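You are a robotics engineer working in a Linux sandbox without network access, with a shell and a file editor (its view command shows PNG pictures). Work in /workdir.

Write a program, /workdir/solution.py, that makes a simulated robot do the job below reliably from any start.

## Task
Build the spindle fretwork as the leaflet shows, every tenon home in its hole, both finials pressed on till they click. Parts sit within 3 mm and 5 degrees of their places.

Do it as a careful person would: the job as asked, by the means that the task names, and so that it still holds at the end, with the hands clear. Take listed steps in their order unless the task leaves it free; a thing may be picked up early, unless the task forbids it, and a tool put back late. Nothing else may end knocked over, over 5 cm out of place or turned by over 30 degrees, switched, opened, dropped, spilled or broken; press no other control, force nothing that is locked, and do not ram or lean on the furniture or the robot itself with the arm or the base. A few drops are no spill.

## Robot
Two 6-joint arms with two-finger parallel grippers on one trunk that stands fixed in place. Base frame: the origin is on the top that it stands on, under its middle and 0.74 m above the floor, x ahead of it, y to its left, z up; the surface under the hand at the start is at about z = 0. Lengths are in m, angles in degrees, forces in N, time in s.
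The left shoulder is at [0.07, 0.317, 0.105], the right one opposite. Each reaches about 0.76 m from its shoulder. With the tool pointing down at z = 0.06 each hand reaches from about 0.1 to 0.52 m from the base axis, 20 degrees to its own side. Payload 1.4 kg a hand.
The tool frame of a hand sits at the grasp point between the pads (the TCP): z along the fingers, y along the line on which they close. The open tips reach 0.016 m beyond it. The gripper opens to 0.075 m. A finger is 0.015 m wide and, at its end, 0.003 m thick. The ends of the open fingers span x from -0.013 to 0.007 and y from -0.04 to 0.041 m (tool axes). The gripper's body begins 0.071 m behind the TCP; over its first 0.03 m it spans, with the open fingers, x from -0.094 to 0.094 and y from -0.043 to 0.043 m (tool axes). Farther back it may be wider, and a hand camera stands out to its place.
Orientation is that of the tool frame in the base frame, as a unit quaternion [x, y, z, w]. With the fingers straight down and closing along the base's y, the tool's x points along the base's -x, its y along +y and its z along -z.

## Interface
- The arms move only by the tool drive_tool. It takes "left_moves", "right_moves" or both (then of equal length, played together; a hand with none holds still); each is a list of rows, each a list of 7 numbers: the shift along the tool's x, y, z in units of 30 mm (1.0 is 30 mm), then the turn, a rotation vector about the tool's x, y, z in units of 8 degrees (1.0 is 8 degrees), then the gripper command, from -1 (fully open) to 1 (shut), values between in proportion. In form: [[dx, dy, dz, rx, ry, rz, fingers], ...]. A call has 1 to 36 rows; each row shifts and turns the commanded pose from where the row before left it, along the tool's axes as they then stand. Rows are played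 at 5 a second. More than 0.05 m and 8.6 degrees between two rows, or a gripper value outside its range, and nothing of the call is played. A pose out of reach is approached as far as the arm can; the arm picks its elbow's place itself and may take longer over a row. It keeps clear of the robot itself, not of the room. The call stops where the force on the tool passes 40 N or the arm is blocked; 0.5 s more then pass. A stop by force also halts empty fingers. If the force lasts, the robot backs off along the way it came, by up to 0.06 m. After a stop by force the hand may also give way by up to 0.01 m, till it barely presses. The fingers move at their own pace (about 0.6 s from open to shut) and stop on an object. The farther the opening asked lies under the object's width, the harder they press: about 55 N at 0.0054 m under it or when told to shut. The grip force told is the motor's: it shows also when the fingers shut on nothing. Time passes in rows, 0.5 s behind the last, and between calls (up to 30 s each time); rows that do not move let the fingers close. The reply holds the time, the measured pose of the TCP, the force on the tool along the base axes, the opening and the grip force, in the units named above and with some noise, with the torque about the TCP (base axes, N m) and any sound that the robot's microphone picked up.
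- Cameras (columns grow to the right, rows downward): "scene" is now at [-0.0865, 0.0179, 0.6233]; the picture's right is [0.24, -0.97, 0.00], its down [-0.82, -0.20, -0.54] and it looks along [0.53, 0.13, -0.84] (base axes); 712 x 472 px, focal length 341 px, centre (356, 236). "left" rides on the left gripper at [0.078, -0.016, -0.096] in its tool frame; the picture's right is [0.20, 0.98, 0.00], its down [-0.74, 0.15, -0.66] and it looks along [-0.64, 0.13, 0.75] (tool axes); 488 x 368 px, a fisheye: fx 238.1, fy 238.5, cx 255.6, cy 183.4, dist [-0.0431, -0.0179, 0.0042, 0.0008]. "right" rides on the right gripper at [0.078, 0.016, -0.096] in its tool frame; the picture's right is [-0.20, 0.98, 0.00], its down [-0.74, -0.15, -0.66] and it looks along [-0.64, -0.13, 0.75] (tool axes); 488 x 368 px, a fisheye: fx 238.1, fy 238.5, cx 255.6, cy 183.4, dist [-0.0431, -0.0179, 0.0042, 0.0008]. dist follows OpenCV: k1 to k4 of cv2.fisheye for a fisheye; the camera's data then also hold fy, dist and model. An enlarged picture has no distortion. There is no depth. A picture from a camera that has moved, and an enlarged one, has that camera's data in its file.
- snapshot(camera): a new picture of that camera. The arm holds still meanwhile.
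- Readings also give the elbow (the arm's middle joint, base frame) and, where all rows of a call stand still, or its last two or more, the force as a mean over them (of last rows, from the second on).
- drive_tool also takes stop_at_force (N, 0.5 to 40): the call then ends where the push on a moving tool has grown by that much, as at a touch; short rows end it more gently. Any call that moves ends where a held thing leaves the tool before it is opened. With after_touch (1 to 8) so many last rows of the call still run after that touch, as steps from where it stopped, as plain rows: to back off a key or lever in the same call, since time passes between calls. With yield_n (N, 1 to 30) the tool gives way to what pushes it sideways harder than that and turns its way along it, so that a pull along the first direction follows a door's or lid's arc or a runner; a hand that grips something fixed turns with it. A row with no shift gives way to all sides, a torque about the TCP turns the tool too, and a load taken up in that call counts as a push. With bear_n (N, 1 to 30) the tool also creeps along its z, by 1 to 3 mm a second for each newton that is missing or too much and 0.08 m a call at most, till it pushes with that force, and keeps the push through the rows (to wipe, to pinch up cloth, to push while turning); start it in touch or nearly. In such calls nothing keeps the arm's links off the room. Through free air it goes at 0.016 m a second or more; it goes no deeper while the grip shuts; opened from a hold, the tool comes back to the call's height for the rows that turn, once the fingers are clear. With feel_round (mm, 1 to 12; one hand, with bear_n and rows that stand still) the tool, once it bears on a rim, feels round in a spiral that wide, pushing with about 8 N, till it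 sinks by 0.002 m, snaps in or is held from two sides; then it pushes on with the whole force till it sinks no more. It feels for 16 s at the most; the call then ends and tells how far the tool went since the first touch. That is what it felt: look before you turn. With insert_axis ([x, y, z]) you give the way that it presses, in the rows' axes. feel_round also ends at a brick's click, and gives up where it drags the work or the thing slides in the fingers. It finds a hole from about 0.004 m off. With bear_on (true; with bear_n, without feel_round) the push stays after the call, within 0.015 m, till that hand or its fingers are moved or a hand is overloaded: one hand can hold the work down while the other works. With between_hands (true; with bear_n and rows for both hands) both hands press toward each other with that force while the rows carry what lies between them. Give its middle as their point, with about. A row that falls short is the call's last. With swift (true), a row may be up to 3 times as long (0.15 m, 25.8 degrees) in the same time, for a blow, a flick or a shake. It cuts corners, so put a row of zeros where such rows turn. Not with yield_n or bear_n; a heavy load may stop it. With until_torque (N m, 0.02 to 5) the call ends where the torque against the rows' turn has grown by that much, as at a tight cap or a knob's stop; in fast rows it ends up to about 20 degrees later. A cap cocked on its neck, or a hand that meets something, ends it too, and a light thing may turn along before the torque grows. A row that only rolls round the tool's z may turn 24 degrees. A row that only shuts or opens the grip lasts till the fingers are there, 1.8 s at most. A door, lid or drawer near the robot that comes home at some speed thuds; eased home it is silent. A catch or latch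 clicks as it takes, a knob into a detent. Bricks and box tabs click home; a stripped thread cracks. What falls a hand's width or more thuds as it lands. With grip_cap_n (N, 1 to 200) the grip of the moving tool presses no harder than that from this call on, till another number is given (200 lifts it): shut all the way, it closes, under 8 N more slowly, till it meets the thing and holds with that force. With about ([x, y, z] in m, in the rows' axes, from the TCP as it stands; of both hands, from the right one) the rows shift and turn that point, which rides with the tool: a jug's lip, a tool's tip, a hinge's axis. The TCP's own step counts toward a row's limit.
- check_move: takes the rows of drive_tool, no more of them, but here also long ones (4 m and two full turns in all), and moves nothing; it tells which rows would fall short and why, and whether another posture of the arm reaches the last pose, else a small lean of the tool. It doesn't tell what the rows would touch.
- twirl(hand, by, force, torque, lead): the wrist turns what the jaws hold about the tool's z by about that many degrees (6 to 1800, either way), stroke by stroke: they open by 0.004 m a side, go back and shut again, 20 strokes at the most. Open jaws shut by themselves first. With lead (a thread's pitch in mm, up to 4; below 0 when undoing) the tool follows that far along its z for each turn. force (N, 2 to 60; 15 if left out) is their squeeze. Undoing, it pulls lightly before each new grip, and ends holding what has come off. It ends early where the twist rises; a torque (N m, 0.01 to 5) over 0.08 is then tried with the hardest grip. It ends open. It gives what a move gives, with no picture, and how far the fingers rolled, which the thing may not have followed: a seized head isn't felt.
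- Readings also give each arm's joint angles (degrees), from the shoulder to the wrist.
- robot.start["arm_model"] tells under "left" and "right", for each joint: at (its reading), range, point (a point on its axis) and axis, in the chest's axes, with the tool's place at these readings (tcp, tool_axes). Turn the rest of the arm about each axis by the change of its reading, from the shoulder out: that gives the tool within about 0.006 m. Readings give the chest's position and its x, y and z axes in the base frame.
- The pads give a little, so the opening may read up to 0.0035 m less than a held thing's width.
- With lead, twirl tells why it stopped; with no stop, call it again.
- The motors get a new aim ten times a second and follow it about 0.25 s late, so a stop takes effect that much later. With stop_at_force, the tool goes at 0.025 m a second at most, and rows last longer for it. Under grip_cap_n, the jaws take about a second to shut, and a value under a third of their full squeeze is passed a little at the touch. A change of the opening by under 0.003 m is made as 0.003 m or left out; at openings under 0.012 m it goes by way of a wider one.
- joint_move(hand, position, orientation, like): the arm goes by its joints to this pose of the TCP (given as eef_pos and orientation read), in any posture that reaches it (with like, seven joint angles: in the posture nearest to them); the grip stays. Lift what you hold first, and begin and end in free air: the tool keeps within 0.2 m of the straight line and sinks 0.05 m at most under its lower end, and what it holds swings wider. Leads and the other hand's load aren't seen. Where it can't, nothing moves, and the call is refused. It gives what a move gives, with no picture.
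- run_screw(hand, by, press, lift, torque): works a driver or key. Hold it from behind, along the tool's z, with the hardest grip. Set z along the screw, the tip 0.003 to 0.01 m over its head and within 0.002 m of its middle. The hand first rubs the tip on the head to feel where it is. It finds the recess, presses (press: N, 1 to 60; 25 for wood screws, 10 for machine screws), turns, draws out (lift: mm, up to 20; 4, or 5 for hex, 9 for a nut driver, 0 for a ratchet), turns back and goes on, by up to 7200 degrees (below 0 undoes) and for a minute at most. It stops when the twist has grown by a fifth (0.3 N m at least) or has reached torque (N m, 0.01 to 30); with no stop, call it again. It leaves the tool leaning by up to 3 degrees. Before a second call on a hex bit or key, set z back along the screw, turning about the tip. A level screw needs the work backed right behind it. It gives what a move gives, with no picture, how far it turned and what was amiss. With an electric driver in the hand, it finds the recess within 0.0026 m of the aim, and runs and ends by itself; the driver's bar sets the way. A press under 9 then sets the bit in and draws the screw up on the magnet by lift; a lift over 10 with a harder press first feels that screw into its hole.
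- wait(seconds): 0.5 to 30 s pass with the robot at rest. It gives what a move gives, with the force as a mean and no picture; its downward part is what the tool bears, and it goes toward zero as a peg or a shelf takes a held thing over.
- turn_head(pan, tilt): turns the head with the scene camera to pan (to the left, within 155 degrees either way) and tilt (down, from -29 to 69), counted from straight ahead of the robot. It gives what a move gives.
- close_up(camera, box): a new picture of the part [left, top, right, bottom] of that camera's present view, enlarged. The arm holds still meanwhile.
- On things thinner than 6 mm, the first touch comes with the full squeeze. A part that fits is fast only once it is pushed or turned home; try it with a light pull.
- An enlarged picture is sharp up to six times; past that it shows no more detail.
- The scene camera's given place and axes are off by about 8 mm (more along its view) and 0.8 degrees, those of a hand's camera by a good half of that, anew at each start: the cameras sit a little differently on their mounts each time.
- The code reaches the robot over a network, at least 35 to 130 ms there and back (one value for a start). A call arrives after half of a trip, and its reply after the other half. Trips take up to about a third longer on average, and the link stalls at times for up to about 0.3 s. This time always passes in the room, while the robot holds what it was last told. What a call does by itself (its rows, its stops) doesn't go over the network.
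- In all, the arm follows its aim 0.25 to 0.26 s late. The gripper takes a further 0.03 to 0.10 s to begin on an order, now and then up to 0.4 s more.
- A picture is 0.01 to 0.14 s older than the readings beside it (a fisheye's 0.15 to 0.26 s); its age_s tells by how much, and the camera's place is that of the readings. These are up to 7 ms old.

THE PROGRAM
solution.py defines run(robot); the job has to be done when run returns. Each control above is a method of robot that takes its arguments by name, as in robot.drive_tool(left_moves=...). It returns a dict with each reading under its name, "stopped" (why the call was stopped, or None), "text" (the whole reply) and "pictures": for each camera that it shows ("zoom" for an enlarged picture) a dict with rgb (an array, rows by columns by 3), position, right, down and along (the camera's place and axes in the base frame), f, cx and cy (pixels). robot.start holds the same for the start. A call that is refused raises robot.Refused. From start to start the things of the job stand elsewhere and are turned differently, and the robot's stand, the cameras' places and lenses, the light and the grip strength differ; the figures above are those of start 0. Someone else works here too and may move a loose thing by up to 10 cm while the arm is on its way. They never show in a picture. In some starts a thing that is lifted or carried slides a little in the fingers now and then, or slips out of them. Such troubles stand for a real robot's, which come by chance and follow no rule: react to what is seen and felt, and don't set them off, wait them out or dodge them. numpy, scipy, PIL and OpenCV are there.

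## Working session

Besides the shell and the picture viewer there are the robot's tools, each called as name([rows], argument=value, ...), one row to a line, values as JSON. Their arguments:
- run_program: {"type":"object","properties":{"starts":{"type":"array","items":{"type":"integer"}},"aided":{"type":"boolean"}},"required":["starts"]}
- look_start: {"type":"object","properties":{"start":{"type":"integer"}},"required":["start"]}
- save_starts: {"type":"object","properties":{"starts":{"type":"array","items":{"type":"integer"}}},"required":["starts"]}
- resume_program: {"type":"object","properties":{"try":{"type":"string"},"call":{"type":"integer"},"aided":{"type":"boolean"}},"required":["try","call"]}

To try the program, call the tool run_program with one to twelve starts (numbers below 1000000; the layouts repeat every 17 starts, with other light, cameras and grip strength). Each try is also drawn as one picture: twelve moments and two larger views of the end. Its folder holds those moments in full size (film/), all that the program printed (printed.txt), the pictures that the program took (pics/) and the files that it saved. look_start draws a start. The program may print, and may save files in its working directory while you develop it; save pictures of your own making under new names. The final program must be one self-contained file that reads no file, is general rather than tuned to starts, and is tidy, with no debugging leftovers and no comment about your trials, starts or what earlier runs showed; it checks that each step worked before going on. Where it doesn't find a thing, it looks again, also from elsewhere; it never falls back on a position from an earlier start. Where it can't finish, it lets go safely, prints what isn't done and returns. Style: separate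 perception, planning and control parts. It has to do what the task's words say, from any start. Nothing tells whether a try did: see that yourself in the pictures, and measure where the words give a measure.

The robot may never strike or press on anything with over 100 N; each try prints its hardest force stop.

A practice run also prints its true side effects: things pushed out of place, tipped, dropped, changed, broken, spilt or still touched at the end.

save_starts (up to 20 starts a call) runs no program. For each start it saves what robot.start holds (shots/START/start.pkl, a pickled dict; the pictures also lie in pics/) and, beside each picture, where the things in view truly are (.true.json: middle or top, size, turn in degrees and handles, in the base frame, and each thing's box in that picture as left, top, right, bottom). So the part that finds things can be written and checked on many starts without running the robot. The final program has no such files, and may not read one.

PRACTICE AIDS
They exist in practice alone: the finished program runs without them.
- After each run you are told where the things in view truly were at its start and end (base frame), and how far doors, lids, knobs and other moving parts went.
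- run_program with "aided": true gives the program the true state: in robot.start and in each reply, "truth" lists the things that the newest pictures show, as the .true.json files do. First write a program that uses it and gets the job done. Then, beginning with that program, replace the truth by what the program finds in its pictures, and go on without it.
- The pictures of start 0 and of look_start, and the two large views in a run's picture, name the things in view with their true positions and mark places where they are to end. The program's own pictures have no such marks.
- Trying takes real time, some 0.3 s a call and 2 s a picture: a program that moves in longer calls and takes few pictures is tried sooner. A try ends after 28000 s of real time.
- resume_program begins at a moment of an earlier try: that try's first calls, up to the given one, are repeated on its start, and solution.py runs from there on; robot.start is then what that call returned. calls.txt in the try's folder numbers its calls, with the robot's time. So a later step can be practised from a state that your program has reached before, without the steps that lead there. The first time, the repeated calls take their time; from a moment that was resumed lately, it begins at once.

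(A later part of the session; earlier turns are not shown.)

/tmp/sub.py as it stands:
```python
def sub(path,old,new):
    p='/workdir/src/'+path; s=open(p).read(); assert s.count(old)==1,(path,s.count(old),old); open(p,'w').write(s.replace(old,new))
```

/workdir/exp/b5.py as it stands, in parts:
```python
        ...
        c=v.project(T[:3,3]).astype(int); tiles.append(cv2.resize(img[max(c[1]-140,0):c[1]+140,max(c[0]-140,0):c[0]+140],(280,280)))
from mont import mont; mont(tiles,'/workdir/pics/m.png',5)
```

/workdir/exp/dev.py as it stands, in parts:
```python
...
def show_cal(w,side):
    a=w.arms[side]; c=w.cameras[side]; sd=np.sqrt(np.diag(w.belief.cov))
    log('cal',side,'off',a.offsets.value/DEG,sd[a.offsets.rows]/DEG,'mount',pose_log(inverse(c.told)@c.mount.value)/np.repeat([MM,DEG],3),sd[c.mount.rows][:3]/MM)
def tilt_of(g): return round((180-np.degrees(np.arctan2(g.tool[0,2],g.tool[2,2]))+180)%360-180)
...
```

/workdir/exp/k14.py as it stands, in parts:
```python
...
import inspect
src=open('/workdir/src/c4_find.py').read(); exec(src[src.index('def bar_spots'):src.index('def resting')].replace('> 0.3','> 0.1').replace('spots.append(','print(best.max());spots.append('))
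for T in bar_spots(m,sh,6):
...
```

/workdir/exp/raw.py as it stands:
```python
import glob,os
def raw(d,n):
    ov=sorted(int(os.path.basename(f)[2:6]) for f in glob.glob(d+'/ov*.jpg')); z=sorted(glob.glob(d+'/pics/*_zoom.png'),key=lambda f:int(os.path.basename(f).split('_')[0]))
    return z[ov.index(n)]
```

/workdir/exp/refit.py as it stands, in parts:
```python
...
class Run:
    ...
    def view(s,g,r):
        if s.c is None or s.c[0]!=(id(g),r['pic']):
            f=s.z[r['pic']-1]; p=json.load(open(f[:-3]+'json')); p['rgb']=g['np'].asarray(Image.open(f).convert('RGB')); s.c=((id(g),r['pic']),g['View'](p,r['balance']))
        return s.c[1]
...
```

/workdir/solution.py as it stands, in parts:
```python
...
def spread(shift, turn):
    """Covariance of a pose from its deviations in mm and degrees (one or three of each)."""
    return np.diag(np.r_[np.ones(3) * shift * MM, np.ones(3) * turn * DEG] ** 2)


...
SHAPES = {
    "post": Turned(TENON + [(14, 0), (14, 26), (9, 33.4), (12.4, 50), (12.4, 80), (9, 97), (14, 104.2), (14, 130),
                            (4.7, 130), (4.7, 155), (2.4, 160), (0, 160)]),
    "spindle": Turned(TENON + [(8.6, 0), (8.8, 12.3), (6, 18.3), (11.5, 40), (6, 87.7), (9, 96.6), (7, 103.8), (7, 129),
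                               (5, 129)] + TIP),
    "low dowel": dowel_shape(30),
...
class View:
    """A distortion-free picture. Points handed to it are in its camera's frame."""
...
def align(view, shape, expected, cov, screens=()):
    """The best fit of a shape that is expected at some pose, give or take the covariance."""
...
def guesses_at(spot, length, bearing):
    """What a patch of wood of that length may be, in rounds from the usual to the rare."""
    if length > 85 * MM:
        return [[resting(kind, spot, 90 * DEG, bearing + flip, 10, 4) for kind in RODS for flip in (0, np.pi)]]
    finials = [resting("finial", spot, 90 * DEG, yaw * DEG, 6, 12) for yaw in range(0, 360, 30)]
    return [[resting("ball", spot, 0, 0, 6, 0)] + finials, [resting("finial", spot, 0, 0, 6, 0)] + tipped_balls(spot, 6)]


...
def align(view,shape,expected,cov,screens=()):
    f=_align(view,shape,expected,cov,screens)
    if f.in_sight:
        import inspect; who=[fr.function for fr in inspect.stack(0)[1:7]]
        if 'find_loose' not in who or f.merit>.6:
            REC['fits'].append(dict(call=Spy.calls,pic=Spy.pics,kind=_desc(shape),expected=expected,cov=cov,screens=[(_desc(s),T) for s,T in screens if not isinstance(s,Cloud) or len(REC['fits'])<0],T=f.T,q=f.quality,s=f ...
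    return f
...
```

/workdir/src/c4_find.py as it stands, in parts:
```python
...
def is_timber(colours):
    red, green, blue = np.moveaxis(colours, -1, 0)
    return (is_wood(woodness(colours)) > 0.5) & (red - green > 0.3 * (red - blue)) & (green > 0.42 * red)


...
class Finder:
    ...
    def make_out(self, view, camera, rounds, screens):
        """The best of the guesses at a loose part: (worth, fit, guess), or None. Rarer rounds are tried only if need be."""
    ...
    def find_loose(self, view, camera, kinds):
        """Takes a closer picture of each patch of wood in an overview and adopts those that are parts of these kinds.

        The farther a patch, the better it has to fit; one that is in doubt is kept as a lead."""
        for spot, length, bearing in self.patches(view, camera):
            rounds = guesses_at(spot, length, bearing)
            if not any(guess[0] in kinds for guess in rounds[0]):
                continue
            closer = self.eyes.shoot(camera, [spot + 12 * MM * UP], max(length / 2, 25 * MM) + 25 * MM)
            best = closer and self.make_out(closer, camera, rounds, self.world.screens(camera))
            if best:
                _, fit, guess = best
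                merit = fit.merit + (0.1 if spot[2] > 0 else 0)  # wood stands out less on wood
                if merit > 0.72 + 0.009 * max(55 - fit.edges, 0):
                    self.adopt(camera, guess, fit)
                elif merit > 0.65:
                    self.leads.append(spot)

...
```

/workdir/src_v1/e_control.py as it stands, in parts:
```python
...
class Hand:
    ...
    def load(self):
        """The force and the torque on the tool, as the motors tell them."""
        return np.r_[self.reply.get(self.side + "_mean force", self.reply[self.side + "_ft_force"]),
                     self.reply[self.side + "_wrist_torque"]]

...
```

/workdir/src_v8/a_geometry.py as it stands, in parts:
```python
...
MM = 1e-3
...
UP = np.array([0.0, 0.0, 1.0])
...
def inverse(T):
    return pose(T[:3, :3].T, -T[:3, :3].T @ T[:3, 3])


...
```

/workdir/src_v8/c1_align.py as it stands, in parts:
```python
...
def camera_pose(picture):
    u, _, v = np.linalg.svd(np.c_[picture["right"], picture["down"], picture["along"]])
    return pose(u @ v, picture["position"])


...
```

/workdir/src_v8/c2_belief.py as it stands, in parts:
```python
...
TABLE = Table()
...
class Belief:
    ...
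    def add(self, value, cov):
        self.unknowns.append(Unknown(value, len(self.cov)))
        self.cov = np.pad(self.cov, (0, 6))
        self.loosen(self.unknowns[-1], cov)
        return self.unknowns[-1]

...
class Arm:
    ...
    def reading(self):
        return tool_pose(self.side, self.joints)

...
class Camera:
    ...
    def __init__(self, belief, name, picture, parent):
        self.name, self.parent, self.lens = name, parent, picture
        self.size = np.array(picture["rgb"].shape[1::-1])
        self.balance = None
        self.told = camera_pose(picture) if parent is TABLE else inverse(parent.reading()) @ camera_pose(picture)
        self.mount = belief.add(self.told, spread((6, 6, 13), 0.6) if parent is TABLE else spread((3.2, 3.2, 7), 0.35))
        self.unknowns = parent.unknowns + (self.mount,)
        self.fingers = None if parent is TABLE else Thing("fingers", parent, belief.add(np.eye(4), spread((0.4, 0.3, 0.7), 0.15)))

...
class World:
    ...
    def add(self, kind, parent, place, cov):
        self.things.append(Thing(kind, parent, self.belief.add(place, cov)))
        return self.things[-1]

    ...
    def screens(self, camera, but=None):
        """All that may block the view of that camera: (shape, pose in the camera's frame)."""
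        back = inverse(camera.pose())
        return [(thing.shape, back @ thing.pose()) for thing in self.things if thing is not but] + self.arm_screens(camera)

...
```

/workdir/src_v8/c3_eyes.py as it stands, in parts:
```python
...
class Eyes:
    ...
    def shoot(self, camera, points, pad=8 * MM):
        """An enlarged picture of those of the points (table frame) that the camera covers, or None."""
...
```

```bash
cd /workdir; cat src/[a-z]*.py > /tmp/fin.py; cd exp; OMP_NUM_THREADS=1 python3 - <<'E'
import sys,json; sys.path.insert(0,'/tmp')
from fin import *
from raw import raw
from PIL import Image
outs=[]
for n in (960,969):
    f=raw('/workdir/runs/034_start54',n); print(f)
    rgb=np.asarray(Image.open(f).convert('RGB')).astype(np.float32)
    j=json.load(open(f[:-4]+'.json')); print({k:v for k,v in j.items() if k in('position','f','cx','cy','along')})
    m=is_timber(rgb)
    outs.append(np.hstack([rgb,np.repeat(m[...,None]*255.,3,2)])[:240])
Image.fromarray(np.vstack(outs).astype(np.uint8)).save('/workdir/pics/m.png')
E
grep -n "def woodness" -A16 /workdir/src/c1_align.py; grep -n "def hides" -A14 /workdir/src/a_geometry.py | head -80
```

```text
/workdir/runs/034_start54/pics/1031_zoom.png
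{'position': [0.2702, 0.2679, 0.3068], 'along': [0.9237, -0.0618, -0.378], 'f': 224.0, 'cx': 249.0, 'cy': 363.6}
/workdir/runs/034_start54/pics/1040_zoom.png
{'position': [0.2699, 0.357, 0.3096], 'along': [0.874, 0.3099, -0.3744], 'f': 224.0, 'cx': 249.0, 'cy': 363.6}
7:def woodness(rgb):
8-    """How much redder than grey each colour is: near 0 on the table, 0.3 to 0.6 on wood."""
9-    return (2 * rgb[..., 0] - rgb[..., 1] - rgb[..., 2]) / (rgb.sum(-1) + 12)
10-
11-
12-def is_wood(redness):
13-    return np.clip((redness - 0.08) / 0.12, 0, 1)
14-
15-
16-class View:
17-    """A distortion-free picture. Points handed to it are in its camera's frame."""
18-
19-    def __init__(self, picture, balance):
20-        self.focal, self.centre = picture["f"], np.array([picture["cx"], picture["cy"]])
21-        self.size = np.array(picture["rgb"].shape[1::-1])
22-        self.rgb = cv2.GaussianBlur(picture["rgb"].astype(np.float32), (0, 0), 0.9) * np.float32(balance)
23-        red, green, blue = cv2.split(self.rgb)
164:    def hides(self, eye, points, margin):
165-        """Which points have their line of sight to the eye cut by this solid, grown by margin."""
166-        ray, size = eye - points, self.radius + max(margin, 0)
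167-        a = (ray[:, :2] ** 2).sum(1) + 1e-12
168-        mid = -(ray[:, :2] * points[:, :2]).sum(1) / a
169-        half = np.sqrt(np.maximum(mid ** 2 - ((points[:, :2] ** 2).sum(1) - size ** 2) / a, 0))
170-        ends = (np.array([self.low - margin, self.high + margin]) - points[:, 2:]) / (ray[:, 2:] + 1e-12)
171-        first = np.maximum(np.maximum(mid - half, ends.min(1)), 2 * max(margin, 0) / np.linalg.norm(ray, axis=1))
172-        last = np.minimum(np.minimum(mid + half, ends.max(1)), 1)
173-        hit = last > first
174-        t = first[hit, None] + (last - first)[hit, None] * np.linspace(0.02, 0.98, 20)
175-        hit[hit] = self.distance(points[hit, None] + t[..., None] * ray[hit, None]).min(1, initial=1) < margin
176-        return hit
177-
178-    def contour(self, eye, step):
--
235:    def hides(self, eye, points, margin):
236-        ray = eye - points
237-        height = points @ self.faces[:, :3].T + self.faces[:, 3] - margin
238-        slope = ray @ self.faces[:, :3].T + 1e-12
239-        t = -height / slope
240-        first = np.maximum(np.where(slope < 0, t, 0).max(1), 4 * max(margin, 0) / np.linalg.norm(ray, axis=1))
241-        return np.minimum(np.where(slope > 0, t, 1).min(1), 1) > first
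242-
243-
244-class Bar(Convex):
245-    """A block, long in x, with its origin under its middle and a row of holes in its top."""
246-
247-    def __init__(self, size, holes=(), bore=0.0):
248-        self.size = np.array(size, float) * MM
249-        self.half = self.size / 2
--
308:    def hides(self, eye, points, margin):
309-        rays, centres = unit(points - eye), self.balls[:, :3] - eye
310-        along = rays @ centres.T
311-        near = (centres ** 2).sum(1) - along ** 2 < (self.balls[:, 3] + margin) ** 2
312-        return (near & (along > 0) & (along < np.linalg.norm(points - eye, axis=1)[:, None])).any(1)
313-
314-
315-# The kit. Rods have their origin at the lower shoulder, balls in the middle, finials at the mouth.
316-TENON = [(0, -19), (3.3, -19), (5, -16), (5, 0)]
317-TIP = [(4.9, 138), (2.5, 142.8), (0, 142.8)]
318-
319-
320-def dowel_shape(collar):
321-    return Turned(TENON + [(8.8, 0), (8.8, 8.2), (6.5, 13.7), (6.5, collar - 6), (9.5, collar - 2), (9.5, collar),
322-                           (5, collar)] + TIP)
```

View /workdir/pics/m.png

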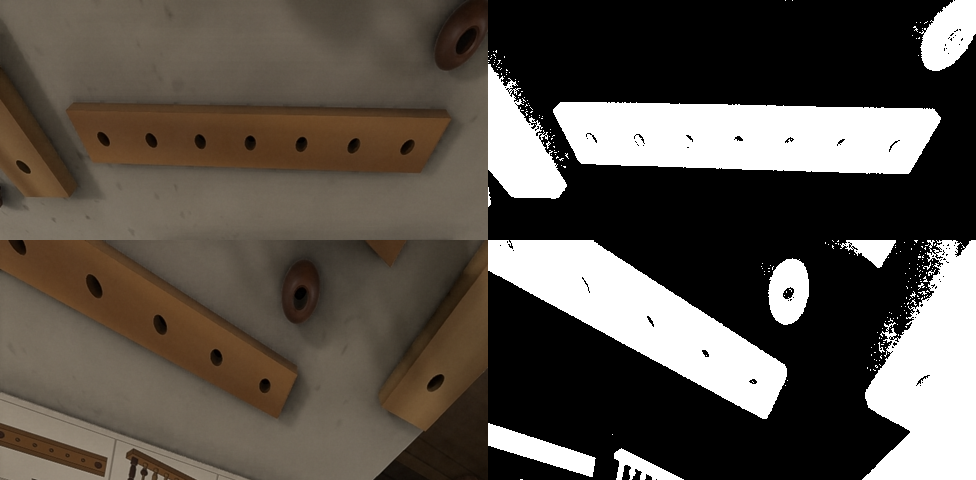

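```bash
cd /tmp; python3 - <<'E'
from sub import sub
sub('c4_find.py','''            closer = self.eyes.shoot(camera, [spot + 12 * MM * UP], max(length / 2, 25 * MM) + 25 * MM)
            best = closer and self.make_out(closer, camera, rounds, self.world.screens(camera))
''','''            closer = self.eyes.shoot(camera, [spot + 12 * MM * UP], max(length / 2, 25 * MM) + 25 * MM)
            best = self.make_out(closer or view, camera, rounds, self.world.screens(camera))
''')
sub('c2_belief.py','''        self.told = camera_pose(picture) if parent is TABLE else inverse(parent.reading()) @ camera_pose(picture)
        self.mount = belief.add(self.told, spread''','''        told = camera_pose(picture) if parent is TABLE else inverse(parent.reading()) @ camera_pose(picture)
        self.mount = belief.add(told, spread''')
E
cd /workdir; sed -i "s/,'mount',pose_log(inverse(c.told)@c.mount.value)\/np.repeat(\[MM,DEG\],3),sd\[c.mount.rows\]\[:3\]\/MM)/)/" exp/dev.py; grep -n "log('cal'" exp/dev.py; cat src/g_job.py src/f2_handling.py
```

```text
59:    log('cal',side,'off',a.offsets.value/DEG,sd[a.offsets.rows]/DEG)


# ======================================================================================
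# The job
# ======================================================================================

MOST_SETBACKS = 12
AWKWARD = -9
MISHAPS = (Trouble, ValueError, cv2.error)  # the last two come of a fit that runs away


class Job:
    """Works through the leaflet, always on the first part that is not home."""

    def __init__(self, robot):
        self.survey = Survey(robot)
        self.world, self.handling = self.survey.world, Handling(self.survey)
        self.stuck_at, self.stuck_twice, self.planned_round = None, False, None

    def choose(self, plans_for):
        """The best of the plans that each arm can make, with a leaning to the arm at work; that arm is made ready."""
        def liking(plan):
            return plan.merit + plan.arm.learnt + (plan.arm is self.survey.hand.arm)

        arms = sorted(self.world.arms.values(), key=lambda arm: arm is not self.survey.hand.arm)
        plan = plans_for(arms[0])
        if plan is None or plan.merit < -3:
            plan = max(filter(None, (plan, plans_for(arms[1]))), key=liking, default=None)
        if plan is None:
            return None
        known = plan.arm.learnt
        self.survey.use(plan.arm.side)
        return plan if known else self.choose(plans_for)

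    def move_aside(self, part, seat, later):
        """Moves a part to a spot from which it is well brought to its seat in the later world; tells if there is one."""
        first, rest = plan_relay(self.world, later, part, seat) or (None, None)
        if first is not None:
            hand = self.survey.use(first.arm.side)
            self.handling.pick(hand, plan_transfer(self.world, hand.arm, part, part.pose(), rest, [first.grip]) or first)
            part.moves += 1
            self.put_down(hand, [rest])
        return first is not None

    def look_ahead(self):
        """Moves the balls and finials that the growing fretwork would put out of reach."""
        self.planned_round = self.world.all_of("bottom rail")[0].pose()
        for step in (("ball", 4), ("finial", 1)):
            for part in self.world.free_parts(step[0]):
                later = foreseen(self.world, step)
                ease = ease_of_taking(later, part)
                if ease < -7 and not part.moves and ease_of_taking(self.world, part) > ease - 0.5:
                    self.move_aside(part, seat_for(later, *step), later)

    def fetch(self, seat):
        """Takes up a part for the seat; if no arm can well bring one there in one go, first moves one to a better spot.

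        A tipped ball is first stood on the table, which sets its bore truly upright."""
        parts, grips = self.world.free_parts(seat.kind), grips_for(seat.kind)
        if not parts:
            raise Trouble("no %s is to be found" % seat.kind)
        plan = self.choose(lambda arm: best_plan(plan_transfer(self.world, arm, part, part.pose(), seat, grips) for part in parts))
        for part in parts:
            tipped = plan and plan.part is part and is_tipped_ball(part.kind, part.pose()) and part.moves < 2
            if (plan is None or plan.merit < AWKWARD and not part.moves or tipped) and self.move_aside(part, seat, self.world):
                return
        if plan is None:
            raise Trouble("no arm can bring a %s to its place" % seat.kind)
        self.handling.pick(self.survey.hand, plan)

    def put_down(self, hand, seats):
        """Puts the held part on the first of the seats that the arm can reach, else back where it came from, else aside."""
        def all_seats():
            yield from seats
            if self.handling.origin.base in (TABLE, *self.world.things):
                yield self.handling.origin
            for slack in (0, 6):
                yield from sorted(rests_for(self.world, part, slack),
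                                  key=lambda rest: (rest.base is TABLE, np.linalg.norm(rest.pose()[:3, 3] - part.middle())))

        part = hand.held()
        for seat in all_seats():
            for room in (2 * DEG, 0) if seat in seats else (2 * DEG,):
                plan = plan_leaving(self.world, hand.arm, part, seat, self.handling.grip, inverse(part.place.value), room)
                if plan is not None:
                    return self.handling.put(hand, seat, plan)
        raise Trouble("there is no place to put the %s" % part.kind)

    def finish(self, part, seat):
        """Presses a part that is on its seat but not home; a rod that leans far over is taken out to be seated anew."""
        if part.presses >= 6:
            raise Trouble("the %s does not go home" % part.kind)
        if seat.is_askew(part) and not self.world.riders(part):
            plan = self.choose(lambda arm: plan_transfer(self.world, arm, part, part.pose(), seat, grips_for(part.kind)))
            if plan is not None:
                return self.handling.pick(self.survey.hand, plan)
        plan = self.choose(lambda arm: plan_pressing(self.world, arm, part, seat))
        if plan is None:
            raise Trouble("no arm can press the %s home" % part.kind)
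        self.handling.press(self.survey.hand, seat, plan)

    def advance(self, kind, hole):
        """Does the next thing for one step."""
        seat, hand = seat_for(self.world, kind, hole), self.survey.hand
        part = occupant(self.world, seat)
        if hand.held() is not None:
            self.put_down(hand, [seat] if hand.held().kind == kind and part is None else [])
        elif part is not None:
            self.finish(part, seat)
        elif self.planned_round is None or stride(self.planned_round, self.world.all_of("bottom rail")[0].pose()) > 6 * MM:
            self.look_ahead()
        elif kind != "top rail" or self.review()[:1] == [(kind, hole)]:
            self.fetch(seat)

    def review(self):
        """Checks that what has been built is still home and if the next part has dropped into its seat; gives the open steps."""
        self.survey.park()
        world, eyes, scene = self.world, self.survey.eyes, self.survey.scene
        rail, unseen = world.all_of("bottom rail")[0], []
        view = eyes.shoot(scene, np.r_[rail.outline(), rail.outline() + 0.19 * UP], 15 * MM)
        if view and eyes.observe(view, scene, rail, [slid(rail, 3, 2)]):
            for step in STEPS[-3:] if occupant(world, seat_for(world, *STEPS[-3])) else STEPS:
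                seat = seat_for(world, *step)
                part = occupant(world, seat)
                if part is None:
                    self.try_seat(view, seat)
                    break
                if self.handling.judge(view, scene, part, seat) is False or seat.is_askew(part):
                    unseen.append((part, seat))
        for part, seat in unseen:
            camera = self.survey.view_from_hand(self.survey.sides_by_ease(part.middle())[0], part.middle(), 0, 55, 0.25)
            if not (camera and self.handling.inspect(camera, part, seat)):
                world.forget(part)
        return open_steps(world)

    def try_seat(self, view, seat):
        """Looks whether a part that has gone missing is in this seat."""
        if seat is not None and len(self.world.all_of(seat.kind)) < KIT[seat.kind]:
            part = self.world.add(seat.kind, seat.base, seat.place, IN_HOLE)
            if not self.handling.judge(view, self.survey.scene, part, seat):
                self.world.forget(part)

    def get_ready(self):
        """At the start and after each setback: frees the hands and finds out how things stand."""
        for hand in self.survey.hands.values():
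            hand.rise()
        if self.survey.hand is not None:
            self.handling.get_clear(self.survey.hand)
        self.survey.find_frame()
        self.review()
        self.survey.find_kit()
        if self.stuck_twice and self.stuck_at and self.stuck_at[0][0] != "top rail":
            self.reconsider(self.stuck_at[0][0])
        self.planned_round = None

    def reconsider(self, kind):
        """Looks closely at the loose parts of a kind; what seems to stand in the way of one may be flat, or the floor."""
        for part in self.world.free_parts(kind):
            if part.parent is TABLE:
                self.survey.look_closer(part)
        self.survey.search(KIT)
        for part in self.world.free_parts(kind):
            if ease_of_taking(self.world, part) == -np.inf:
                self.world.clutter = self.world.clutter.without(part.middle())

    def build(self):
        for _ in range(8 * len(STEPS)):
            steps = open_steps(self.world) or self.review()
            if not steps:
                return
            if steps != self.stuck_at:
                self.world.failures.clear()
            self.advance(*steps[0])
        raise Trouble("the parts do not stay home")

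    def note_setback(self):
        """From the second setback on the same step, the plans keep away from what has failed."""
        steps, hand = open_steps(self.world), self.survey.hand
        self.stuck_twice, self.stuck_at = steps == self.stuck_at, steps
        if self.stuck_twice and hand is not None:
            hand.shun_errand()

    def wind_up(self):
        """Puts aside whatever is still held and takes the arms away."""
        hand = self.survey.hand
        if hand is not None:
            self.handling.get_clear(hand)
            if hand.held() is not None:
                self.put_down(hand, [])
        self.survey.park()

    def do(self):
        for _ in range(MOST_SETBACKS):
            try:
                self.get_ready()
                self.build()
                print("The fretwork is built.")
                return
            except MISHAPS as trouble:
                print("Setback: %s." % trouble)
                self.note_setback()
        try:
            self.wind_up()
        except MISHAPS as trouble:
            print("While winding up: %s." % trouble)
        print("Not done: " + ", ".join("the %s at hole %d" % step for step in open_steps(self.world)))


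def run(robot):
    Job(robot).do()


# ======================================================================================
# Control: handling the parts
# ======================================================================================

ENTRY = 4 * MM
NUDGES = np.array([(0, 0), (0, 0), (2, 0), (-2, 0), (0, 2), (0, -2)]) * MM


class Handling:
    """Takes parts up, seats them and presses them home, watching them all the way."""

    def __init__(self, survey):
        self.survey, self.world, self.eyes, self.scene = survey, survey.world, survey.eyes, survey.scene
        self.belief, self.grip, self.origin = survey.world.belief, None, None

    def sight_loose(self, hand, part):
        """Checks on a part that is about to be taken."""
        view = self.eyes.shoot(hand.camera, part.outline(), 15 * MM)
        if view is not None:
            self.eyes.observe_setting(view, hand.camera, part.parent, part)
            leeways = [slid(part, 2, 3), slid(part, 7, 10)] if part.parent is TABLE else [LEANING, spread(1, 2)]
            if self.eyes.observe(view, hand.camera, part, leeways):
                if part.kind == "ball" and self.survey.finder.turn_ball(view, hand.camera, part):
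                    raise Trouble("the ball lies otherwise than it seemed")
                return
        self.survey.doubt(part)
        raise Trouble("the %s is not where it was" % part.kind)

    def sight_held(self, hand, part, base=TABLE):
        """Finds how a part sits in the fingers and where the base under it is.

        The scene camera helps out where the hand's own fails, and with the top rail and the finials, of which that sees little."""
        self.belief.loosen(part.place, in_fingers(part, 0.3, 0.3))
        leeways, held, setting = [in_fingers(part, 3, 3), in_fingers(part, 10, 8), in_fingers(part, 16, 22)], [], []
        for camera in (hand.camera, self.scene):
            below = base is not TABLE and (base.kind in RODS or camera is self.scene)
            view = self.eyes.shoot(camera, np.r_[part.outline(), base.outline(90 * MM)] if below else part.outline(), 15 * MM)
            if view is not None:
                held.append(self.eyes.observe(view, camera, part, () if verdict(held) else leeways))
                setting.append(self.eyes.observe_setting(view, camera, base, part))
            if verdict(held) and verdict(setting) and (base is TABLE or part.kind not in ("top rail", "finial")):
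                return
        if verdict(setting) is False:
            raise Trouble("what the %s goes onto is not where it was" % part.kind)
        if verdict(held) is False or not verdict(held) and base is TABLE:
            raise Trouble("the %s is not in the fingers as it should be" % part.kind)

    def pick(self, hand, plan):
        part, base, self.grip = plan.part, plan.part.parent, plan.grip
        hand.set_fingers(plan.grip.opening)
        hand.travel(backed_off(part.pose() @ plan.tool))
        self.sight_loose(hand, part)
        if not best_station(Obstacles(self.world, hand.arm, plan.grip.opening - MM), [approach(part.pose() @ plan.tool)], 0):
            raise Trouble("the way to the %s is not free" % part.kind)
        hand.glide(backed_off(part.pose() @ plan.tool, 18 * MM))
        self.sight_loose(hand, part)
        hand.settle(part.pose() @ plan.tool, 1 * MM, step=5 * MM)
        hand.set_fingers(0)
        if not -4.5 * MM < hand.arm.gap - plan.grip.width < 1.5 * MM:
            raise Trouble("the fingers missed the %s" % part.kind)
        held, self.origin = inverse(plan.tool), Seat(part.kind, base, part.place.value, 12 if base is TABLE else 19)
        level = max(part.outline()[:, 2].min(), 0) if base is TABLE else base.shape.size[2]
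        self.belief.set_down(part, hand.arm, held, respread(spread((1.5, 0.4, 1.5), (0.7, 2, 0.7)), held))
        self.lift_clear(hand, part, level)
        self.shake_up(base)

    def lift_clear(self, hand, part, level):
        """Raises a held part till it is seen to hang above that level."""
        for _ in range(3):
            hand.withdraw(max(level + 12 * MM - part.outline()[:, 2].min(), 8 * MM) * UP)
            self.sight_held(hand, part)
            if part.outline()[:, 2].min() > level + 4 * MM:
                return
        raise Trouble("the %s does not come clear" % part.kind)

    def line_up(self, hand, part, seat, like):
        """Brings the leading points of a held part right above where they go in."""
        for attempt in range(6):
            self.sight_held(hand, part, seat.base)
            aim, points = seat.tool_for(part, seat.stroke + 4 * MM, like), carry(part.place.value, part.ends())
            miss = np.linalg.norm(hand.miss(aim, points) * [1, 1, 0.2], axis=1).max()
            doubt = np.sqrt(np.trace(self.belief.predict(seat, part)[1][:2, :2]))
            if attempt and max(miss, doubt - 0.5 * MM) < (0.6 + 0.35 * attempt) * MM:
                return
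            hand.settle(aim, 0.6 * MM, points)
        raise Trouble("the %s cannot be lined up with its place" % part.kind)

    def bearing_points(self, part):
        """The points of the tool that are to go straight down."""
        return carry(part.place.value, part.ends()) if part.kind == "top rail" else [self.grip.contact]

    def enter(self, hand, part, seat, like):
        """Feels a held part a little way into its seat; gives the tool's pose that would have it home."""
        across = unit(like[:3, 1] * [1, 1, 0])
        for attempt, nudge in enumerate(NUDGES @ [np.cross(across, UP), across]):
            self.line_up(hand, part, seat, like)
            seated, depth = shifted(seat.tool_for(part, seat.stroke, like), nudge - seat.stroke * UP), seat.stroke - ENTRY
            if hand.push(seated, self.bearing_points(part), depth, np.inf, 11 if attempt else 7, 14) < depth + 0.5 * MM:
                return seated
            hand.glide(seat.tool_for(part, seat.stroke + HOVER, like))
        raise Trouble("the %s does not go into its place" % part.kind)

    def lower_rail(self, hand, rail, seat, seated, *limits):
        """Pushes the held top rail as Hand.push does, then looks how high it stands, for it swivels if one end is held up."""
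        hand.push(seated, self.bearing_points(rail), *limits)
        self.belief.loosen(rail.place, in_fingers(rail, 1.5, 1.5))
        for rod in self.world.all_on(seat.base):
            self.belief.loosen(rod.place, 0.3 * LEANING)
        self.sight_held(hand, rail, seat.base)
        return seat.height_of(rail)

    def thread(self, hand, rail, seat, like):
        """Works the top rail, which is on the posts, lightly over the tips of the rods between them and then down."""
        for nudge in 0.7 * NUDGES @ seat.pose()[:3, :2].T:
            tips = seat_over_tips(self.world, seat)
            if np.linalg.norm(relative(seat, tips)[:3, 3]) > 2.8 * MM:
                break
            self.line_up(hand, rail, tips, like)
            if (self.lower_rail(hand, rail, seat, shifted(tips.tool_for(rail, 0, like), nudge), 6 * MM, np.inf, 7, 9) < 10.5 * MM
                    and self.lower_rail(hand, rail, seat, seat.tool_for(rail, 0, like), 0, 4, 14, 16) < 9 * MM):
                return
            hand.glide(tips.tool_for(rail, tips.stroke + HOVER, like))
        raise Trouble("the top rail does not go over the rods")

    def put(self, hand, seat, plan):
        """Carries the held part to well above its seat, lowers it in and lets go."""
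        part, like = plan.part, seat.pose() @ plan.tool
        hovers = [seat.tool_for(part, seat.stroke + HOVER + more * MM, like) for more in (24, 16, 8, 0)]
        hand.travel(next((hover for hover in hovers if hand.reaches(hover, 2 * DEG)), hovers[-1]))
        if seat.base is TABLE:
            return self.lay_down(hand, part, seat, like)
        seated, snaps = self.enter(hand, part, seat, like), hand.snaps
        if part.kind == "top rail":
            self.thread(hand, part, seat, like)
        try:
            if part.kind != "top rail":  # a tight ball would swivel and jam if it were jogged at the dowel's tip
                hand.push(seated, self.bearing_points(part), seat.slack, 4, 22,
                          gentle_to=seat.stroke - 20 * MM if part.kind == "ball" else np.inf)
        finally:
            part.clicked = hand.snaps > snaps
            self.let_go(hand, part, seat)
        self.inspect(hand.camera, part, seat)

    def lay_down(self, hand, part, seat, like):
        """Lowers the held part onto the table by feel, so that it need not be seen."""
        self.glance_at_held(hand, part)
        hand.glide(seat.tool_for(part, seat.stroke + 4 * MM, like))
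        hand.push(seat.tool_for(part, 0, like), self.bearing_points(part), seat.slack, 4, 6)
        self.let_go(hand, part, seat)
        place = seat.place
        if part.kind == "ball" and not is_tipped_ball(part.kind, place):
            place = pose(p=place[:3, 3] * [1, 1, 0] - part.shape.low * UP)
        self.belief.set_down(part, TABLE, place, on_table(part.shape, place, 4, 5) + spread(0.5, 1.5))

    def glance_at_held(self, hand, part):
        with contextlib.suppress(Trouble):
            self.sight_held(hand, part)

    def let_go(self, hand, part, seat):
        """Leaves a part at its seat; if the fingers have slid far aside, they have most likely left it at the entry."""
        hand.set_fingers(self.grip.opening)
        self.belief.hand_over(part, seat.base)
        self.belief.loosen(part.place, spread(0.5, 0.5))
        if occupant(self.world, seat) is not part:
            self.belief.set_down(part, seat.base, shifted(seat.place, (seat.stroke - 2 * ENTRY) * UP), spread(2, 4))
        self.shake_up(seat.base)
        hand.back_off()

    def shake_up(self, base):
        """Allows for what the touch of a hand may have done to the base and to what it stands on."""
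        while base is not TABLE:
            self.belief.loosen(base.place, slid(base, 1, 0.4) if base.parent is TABLE else 0.1 * LEANING)
            base = base.parent

    def inspect(self, camera, part, seat):
        """Looks how a part stands on its seat, with the scene camera too if need be; tells as Eyes.gauge does."""
        way = np.concatenate([carry(shifted(seat.pose(), height * UP) @ inverse(part.pose()), part.outline())
                              for height in (0, seat.stroke)])
        sightings = []
        for camera in (self.scene, camera) if part.kind == "top rail" else (camera, self.scene):
            view = not verdict(sightings) and self.eyes.shoot(camera, way, 20 * MM)
            if view:
                self.eyes.observe_setting(view, camera, seat.base, part)
                sightings.append(self.judge(view, camera, part, seat))
        return verdict(sightings)

    def judge(self, view, camera, part, seat):
        """Tells if a part is seen on its seat and notes if it is home; each press that it has had speaks for that."""
        seen, allowed = self.eyes.gauge(view, camera, part, seat), (1.7 + 0.6 * part.presses) * MM
        if seen is not None:
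            low = seen and seat.height_of(part) < allowed
            if low and part.kind in RODS:
                self.belief.bring_down(seat, part)
            upright = np.linalg.norm(seat.lean_of(part)) < allowed + 1.3 * MM
            part.home = low and upright and (part.kind != "finial" or part.clicked or part.presses >= 3)
        return seen

    def press(self, hand, seat, plan):
        """Bears on a part that is not home yet, upright: with the finger tips on a ball, else with the part in the grip."""
        part, grip, planned = plan.part, plan.grip, seat.tool_at(plan)
        hand.set_fingers(grip.opening)
        hand.travel(backed_off(planned, STEP_BACK))
        if self.inspect(hand.camera, part, seat) is False:
            self.world.forget(part)
            raise Trouble("the %s is not in its place" % part.kind)
        if part.home or stride(planned, seat.tool_at(plan)) > 6 * MM:
            return
        hand.glide(backed_off(seat.tool_at(plan), STEP_BACK))
        hand.settle(shifted(seat.tool_at(plan), (0 if grip.pinch else 3 * MM) * UP), step=5 * MM)
        hand.set_fingers(0 if grip.pinch else grip.width)
        snaps, most = hand.snaps, min(29 + 3 * part.presses, 36 if part.kind == "finial" else 32)
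        try:
            firm = most if part.kind == "finial" else 5 + 5 * part.presses
            hand.push(seat.pose() @ plan.tool, [grip.contact], 0, firm, most)
        finally:
            part.clicked, part.presses = part.clicked or hand.snaps > snaps, part.presses + 1
            hand.set_fingers(grip.opening)
            self.shake_up(seat.base)
            hand.back_off(STEP_BACK)
        self.inspect(hand.camera, part, seat)

    def get_clear(self, hand):
        """After a mishap: forgets a part that was lost, finds how one that is still held sits now and takes the hand away."""
        if hand.held() is not None and hand.arm.gap < 4 * MM:
            self.world.forget(hand.held())
        part = hand.held()
        if part is None and hand.fingers == 1:
            hand.set_fingers(self.grip.opening)
        for _ in range(1 if part is None else 4):
            if part is not None:
                self.glance_at_held(hand, part)
            if Obstacles(self.world, hand.arm, hand.arm.gap).clearance(hand.arm.joints)[0, 0] > 6 * MM:
                return
            hand.withdraw(-25 * MM * hand.arm.pose()[:3, 2] if part is None else 18 * MM * UP)
```

```bash
cd /workdir; cat src/e_control.py; head -40 src/a_geometry.py
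```

```text
# ======================================================================================
# Control
# ======================================================================================

ROW_SHIFT, ROW_TURN, MOST_ROWS = 30 * MM, 8 * DEG, 36
FAINT_FORCE, CLEAR_FORCE, FORCE_STEP = 3.0, 5.0, 2.5
SINKING = 0.22 * MM  # how much lower than it is the tool reads for each newton that it bears


class Hand:
    """Moves one arm and its fingers. Poses handed to it are true poses of the tool in the table's frame."""

    def __init__(self, robot, world, side):
        self.robot, self.world, self.side = robot, world, side
        self.arm, self.camera = world.arms[side], world.cameras[side]
        self.fingers, self.reply, self.snaps, self.rng = -1.0, robot.start, 0, np.random.default_rng(0)
        self.errand, self.risen = None, False

    def held(self):
        return next(iter(self.world.all_on(self.arm)), None)

    def play(self, readings, rest=1, start=None, **options):
        """Drives from the present reading through further ones, a row each, and rests for some rows."""
        poses = [self.arm.reading() if start is None else start] + list(readings)
        changes = [pose_log(inverse(a) @ b) for a, b in zip(poses, poses[1:])] + [np.zeros(6)] * rest
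        rows = [[*map(float, change / np.repeat([ROW_SHIFT, ROW_TURN], 3)), self.fingers] for change in changes]
        for first in range(0, len(rows), MOST_ROWS):
            try:
                self.reply = self.robot.drive_tool(**{self.side + "_moves": rows[first:first + MOST_ROWS]}, **options)
            except self.robot.Refused as refusal:
                raise Trouble("a move was refused: %s" % refusal) from refusal
            for arm in self.world.arms.values():
                arm.moved_to(arm.read_tool(self.reply))
                arm.gap = self.reply[arm.side + "_finger_gap"]
            self.snaps += any(word in self.reply["text"].partition("heard")[2] for word in ("snap", "click"))
            if self.reply["stopped"]:
                raise Trouble("the %s arm was stopped: %s" % (self.side, self.reply["stopped"]))
            if "would meet" in self.reply["text"]:
                self.shun_errand()
                raise Trouble("the %s arm would come too near the robot itself" % self.side)

    def shun_errand(self):
        """Makes further plans keep away from the pose that this hand last set out for."""
        if self.errand is not None:
            self.world.failures.append((self.arm, self.errand))

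    def set_fingers(self, gap):
        order = float(np.clip(1 - 2 * gap / WIDEST_GAP, -1, 1))
        if order != self.fingers:
            self.fingers = order
            self.play([], rest=3)

    def reaches(self, T, room):
        joints = self.arm.joints_at(T)
        return joints is not None and joint_room(self.side, joints) > room

    def reading_at(self, T):
        if not self.reaches(T, -1.5 * DEG):
            raise Trouble("the %s arm cannot reach that pose" % self.side)
        return tool_pose(self.side, self.arm.joints_at(T))

    def glide(self, T, step=8 * MM, rest=1):
        """Goes straight to a pose nearby."""
        start, end = self.arm.reading(), self.reading_at(T)
        count = 1 + int(stride(start, end) / step)
        self.play([blend(start, end, k / count) for k in range(1, count + 1)], rest)

    def miss(self, T, point):
        """How far a point that rides on the tool is from where pose T would have it."""
        return carry(self.arm.pose(), point) - carry(T, point)

    def force(self):
        """The upward force on the tool, as the motors tell it."""
        return self.reply.get(self.side + "_mean force", self.reply[self.side + "_ft_force"])[2]

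    def settle(self, T, tolerance=0.7 * MM, points=((0, 0, 0),), step=8 * MM):
        """Glides to a pose and makes up for what the soft joints fall short of, unless something is in the way."""
        for _ in range(4):
            self.glide(T, step)
            if np.linalg.norm(self.miss(T, points) * [1, 1, 0.5], axis=1).max() < tolerance or self.force() > 7:
                break

    def give(self, point):
        """How far each joint yields to a newton of upward force at a point of the tool."""
        lever = self.arm.reading()[:3, :3] @ point
        return joint_levers(self.side, self.arm.joints) @ np.r_[UP, np.cross(lever, UP)] / JOINT_STIFFNESS

    def reaim(self, aim, new_aim):
        """Changes the posture that the joints aim at, which under load is not the one they have."""
        new_aim = np.clip(new_aim, LOWEST - 2 * DEG, HIGHEST + 2 * DEG)
        poses = tool_pose(self.side, between(aim, new_aim, 3 * MM))
        self.play(poses[1:], 3, poses[0])
        return new_aim

    def push(self, seated, points, end, firm, most, steps=65, gentle_to=np.inf):
        """Lowers points of the tool toward a height above where the pose seated has them, and tells the height reached.

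        It stops at a snap, at the force most, when it slips aside, or near the end once the force is by firm above that of
        sliding. To raise the force, the soft joints are aimed as far beyond their places as an upright load bends them back.
        Down to the height gentle_to, the force rises in smaller steps and only while the points are well on their line."""
        self.play([], rest=3)
        idle, snaps, height = self.force(), self.snaps, self.miss(seated, points)[:, 2].max()
        step, more, drag, aim, patience = 1.5 * MM, 0.0, 0.0, self.arm.joints, 4
        for _ in range(steps):
            goal = joints_for(self.side, self.reading_at(shifted(seated, (height - step) * UP)))
            give = self.give(np.mean(points, axis=0))
            aim = self.reaim(aim, aim + goal - self.arm.joints - give * min(more, 2.5 * DEG / np.linalg.norm(give)))
            miss, before = self.miss(seated, points), height
            height, aside = miss[:, 2].max(), np.linalg.norm(miss[:, :2], axis=1).max()
            force = self.force() - idle if self.force() - idle > FAINT_FORCE else 0.0
            lag = self.arm.reading()[2, 3] - tool_pose(self.side, aim + give * force)[2, 3]
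            if force > most or lag > (10 + force) * MM or aside > 12 * MM or self.snaps > snaps:
                break
            if patience < 4 or height < end + 2 * MM and force > drag + firm or height + SINKING * force < end - 1.5 * MM:
                if aside < 1.3 * MM or not force or not patience:
                    break
                step, more, patience = 0.0, 0.0, patience - 1
            elif height > gentle_to and force and aside > 2 * MM and (step or more):
                step, more = 0.0, 0.0
            elif before - height > max(0.6 * step, 1 * MM):
                drag = force if height > end + 3 * MM else drag
                step, more = min(max(1.5 * step, 1.5 * MM), 8 * MM, max(height - end + 1 * MM, 1.5 * MM)), 0.0
            else:
                rise = 0.6 * FORCE_STEP if height > gentle_to and force > 8 else FORCE_STEP
                step, more = (0.0, rise) if force > CLEAR_FORCE else (1.5 * MM, 0.0)
        if force or lag > 2 * MM:
            self.reaim(aim, self.arm.joints)
        return height + SINKING * force

    def withdraw(self, shift):
        """Shifts the tool that far, or as far as the arm can."""
        for share in (1, 0.75, 0.5, 0.25):
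            T = shifted(self.arm.pose(), share * shift)
            if self.reaches(T, -1 * DEG):
                return self.glide(T, 6 * MM)

    def back_off(self, distance=BACK_OFF):
        self.withdraw(-distance * self.arm.pose()[:3, 2])

    def follow(self, route, obstacles):
        """Goes along a route of postures, slowly at its corners and where it is tight."""
        legs = [between(a, b, 3 * MM) for a, b in zip(route, route[1:])]
        path = np.concatenate([legs[0][:1]] + [leg[1:] for leg in legs])
        poses = tool_pose(self.side, path)
        way = np.r_[0, np.cumsum([stride(a, b) for a, b in zip(poses, poses[1:])])]
        corners = way[np.r_[0, np.cumsum([len(leg) - 1 for leg in legs])]]
        pace = np.clip(obstacles.clearance(path)[0], 8 * MM, 32 * MM)
        pace = np.minimum(pace, np.sqrt((5 * MM) ** 2 + 14 * MM * np.abs(way[:, None] - corners).min(1)))
        times = np.r_[0, np.cumsum(np.diff(way) / pace[1:])]
        ticks = np.linspace(0, times[-1], 2 + int(times[-1]))[1:]
        self.play(tool_pose(self.side, np.array([np.interp(ticks, times, joint) for joint in path.T]).T))

    def travel_to(self, joints):
        if joint_travel(joints - self.arm.joints) > 5 * MM:
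            obstacles = Obstacles(self.world, self.arm, self.arm.gap)
            self.follow(plan_route(obstacles, self.arm.joints, joints, self.rng), obstacles)

    def travel(self, T):
        self.errand = T
        self.travel_to(joints_for(self.side, self.reading_at(T)))

    def park(self):
        if joint_travel(PARKED[self.side] - self.arm.joints) > 30 * MM:
            self.travel_to(PARKED[self.side])

    def rise(self):
        """From the starting pose straight up, leaning the tool as the wrist needs it, to above all parts."""
        if not self.risen:
            start, wrist, self.risen = self.arm.reading(), heading(self.arm.joints[0] + np.pi / 2), True
            self.play([pose(rot_exp(-wrist * np.interp(z, (0.14, 0.27), (0, 30 * DEG))) @ start[:3, :3], [*start[:2, 3], z])
                       for z in np.linspace(start[2, 3], 0.27, 12)[1:]])
"""Builds the spindle fretwork: posts, spindles, dowels, balls, top rail, finials.

Parts of this file: geometry, arm model, perception, planning, control, the job.
Lengths are in metres and angles in radians unless a name says otherwise.
Poses are 4 x 4 matrices; small changes of pose are (shift, rotation vector).
"""
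import collections
import contextlib
import copy
import functools
import itertools

import cv2
import numpy as np
from scipy.spatial import ConvexHull
from scipy.spatial.distance import cdist
from scipy.spatial.transform import Rotation

# ======================================================================================
# Geometry
# ======================================================================================

MM = 1e-3
DEG = np.pi / 180
UP = np.array([0.0, 0.0, 1.0])
OUTLINE, CREASE, RIM, GREY = range(4)


def unit(v):
    return v / (np.linalg.norm(v, axis=-1, keepdims=True) + 1e-12)


def heading(angle):
    return np.array([np.cos(angle), np.sin(angle), 0.0])


def rot_x(a):
    c, s = np.cos(a), np.sin(a)
    return np.array([[1, 0, 0], [0, c, -s], [0, s, c]])
```

```bash
cd /workdir; cat src/[a-z]*.py > /tmp/fin.py; cd exp; OMP_NUM_THREADS=1 python3 - <<'E'
import sys,json; sys.path.insert(0,'/tmp')
from fin import *
from raw import raw
from PIL import Image
for n,px in ((960,(465,35)),(969,(300,52))):
    f=raw('/workdir/runs/034_start54',n)
    pic=json.load(open(f[:-4]+'.json')); pic['rgb']=np.asarray(Image.open(f).convert('RGB'))
    m=np.median(pic['rgb'][:200].reshape(-1,3),0); view=View(pic,m.mean()/m); C=camera_pose(pic)
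    d=C[:3,:3]@np.r_[(np.array(px)-view.centre)/view.focal,1]; spot=C[:3,3]+d*(0.013-C[2,3])/d[2]; spot[2]=0
    for kind,T,cov in guesses_at(spot+[.003,-.002,0],.03,0)[0][:3]:
        fit=align(view,SHAPES[kind],inverse(C)@T,cov+spread(.5,.5),[])
        print(n,kind,spot.round(3),fit.good,round(fit.merit,2),fit.edges,round(fit.open_share,2))
E
cd /workdir; cp /tmp/fin.py solution.py; cp -r src src_v9; python3 -m pyflakes solution.py 2>&1 | head; awk 'length>135' solution.py | wc -l; awk '{ if (length>m) m=length } END {print m}' solution.py; grep -n "open(\|pickle\|truth\|print(" solution.py; grep -n "#" solution.py | grep -v "# ====" | cut -c1-170
```

```text
960 ball [0.333 0.395 0.   ] True 0.93 28 0.78
960 finial [0.333 0.395 0.   ] False 0.58 15 0.34
960 finial [0.333 0.395 0.   ] False 0.52 15 0.34
969 ball [0.33  0.398 0.   ] True 0.89 33 1.0
969 finial [0.33  0.398 0.   ] False 0.52 18 0.41
969 finial [0.33  0.398 0.   ] False 0.47 18 0.41
python3.13: No module named pyflakes
0
134
2673:                print("The fretwork is built.")
2676:                print("Setback: %s." % trouble)
2681:            print("While winding up: %s." % trouble)
2682:        print("Not done: " + ", ".join("the %s at hole %d" % step for step in open_steps(self.world)))
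20:# Geometry
315:# The kit. Rods have their origin at the lower shoulder, balls in the middle, finials at the mouth.
346:# The arm's build
355:JOINT_STIFFNESS = np.array([300, 300, 300, 5.5, 5.5, 5.5])  # N m per radian
433:# A finger in rows from tip to root: z, least x, greatest x, thickness (mm, tool frame).
476:# Perception: laying a shape over a picture
518:        # Colour washes out in the sheen along the edge of a dark part and is lost in deep shadow.
683:# Perception: what the program believes
832:        # These errors largely cancel at the finger tips in a working posture.
979:# Perception: looking at known things
1154:# Perception: finding things that are not known yet
1356:                merit = fit.merit + (0.1 if spot[2] > 0 else 0)  # wood stands out less on wood
1383:# Planning
1545:# Further places by which a lying rod can be held: height and width (mm).
1661:# The leaflet's steps: each part and the hole of the bottom rail that it goes into or over.
1871:# Control
1876:SINKING = 0.22 * MM  # how much lower than it is the tool reads for each newton that it bears
2044:# Control: looking around
2244:# Control: handling the parts
2378:            if part.kind != "top rail":  # a tight ball would swivel and jam if it were jogged at the dowel's tip
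2480:# The job
2485:MISHAPS = (Trouble, ValueError, cv2.error)  # the last two come of a fit that runs away
```

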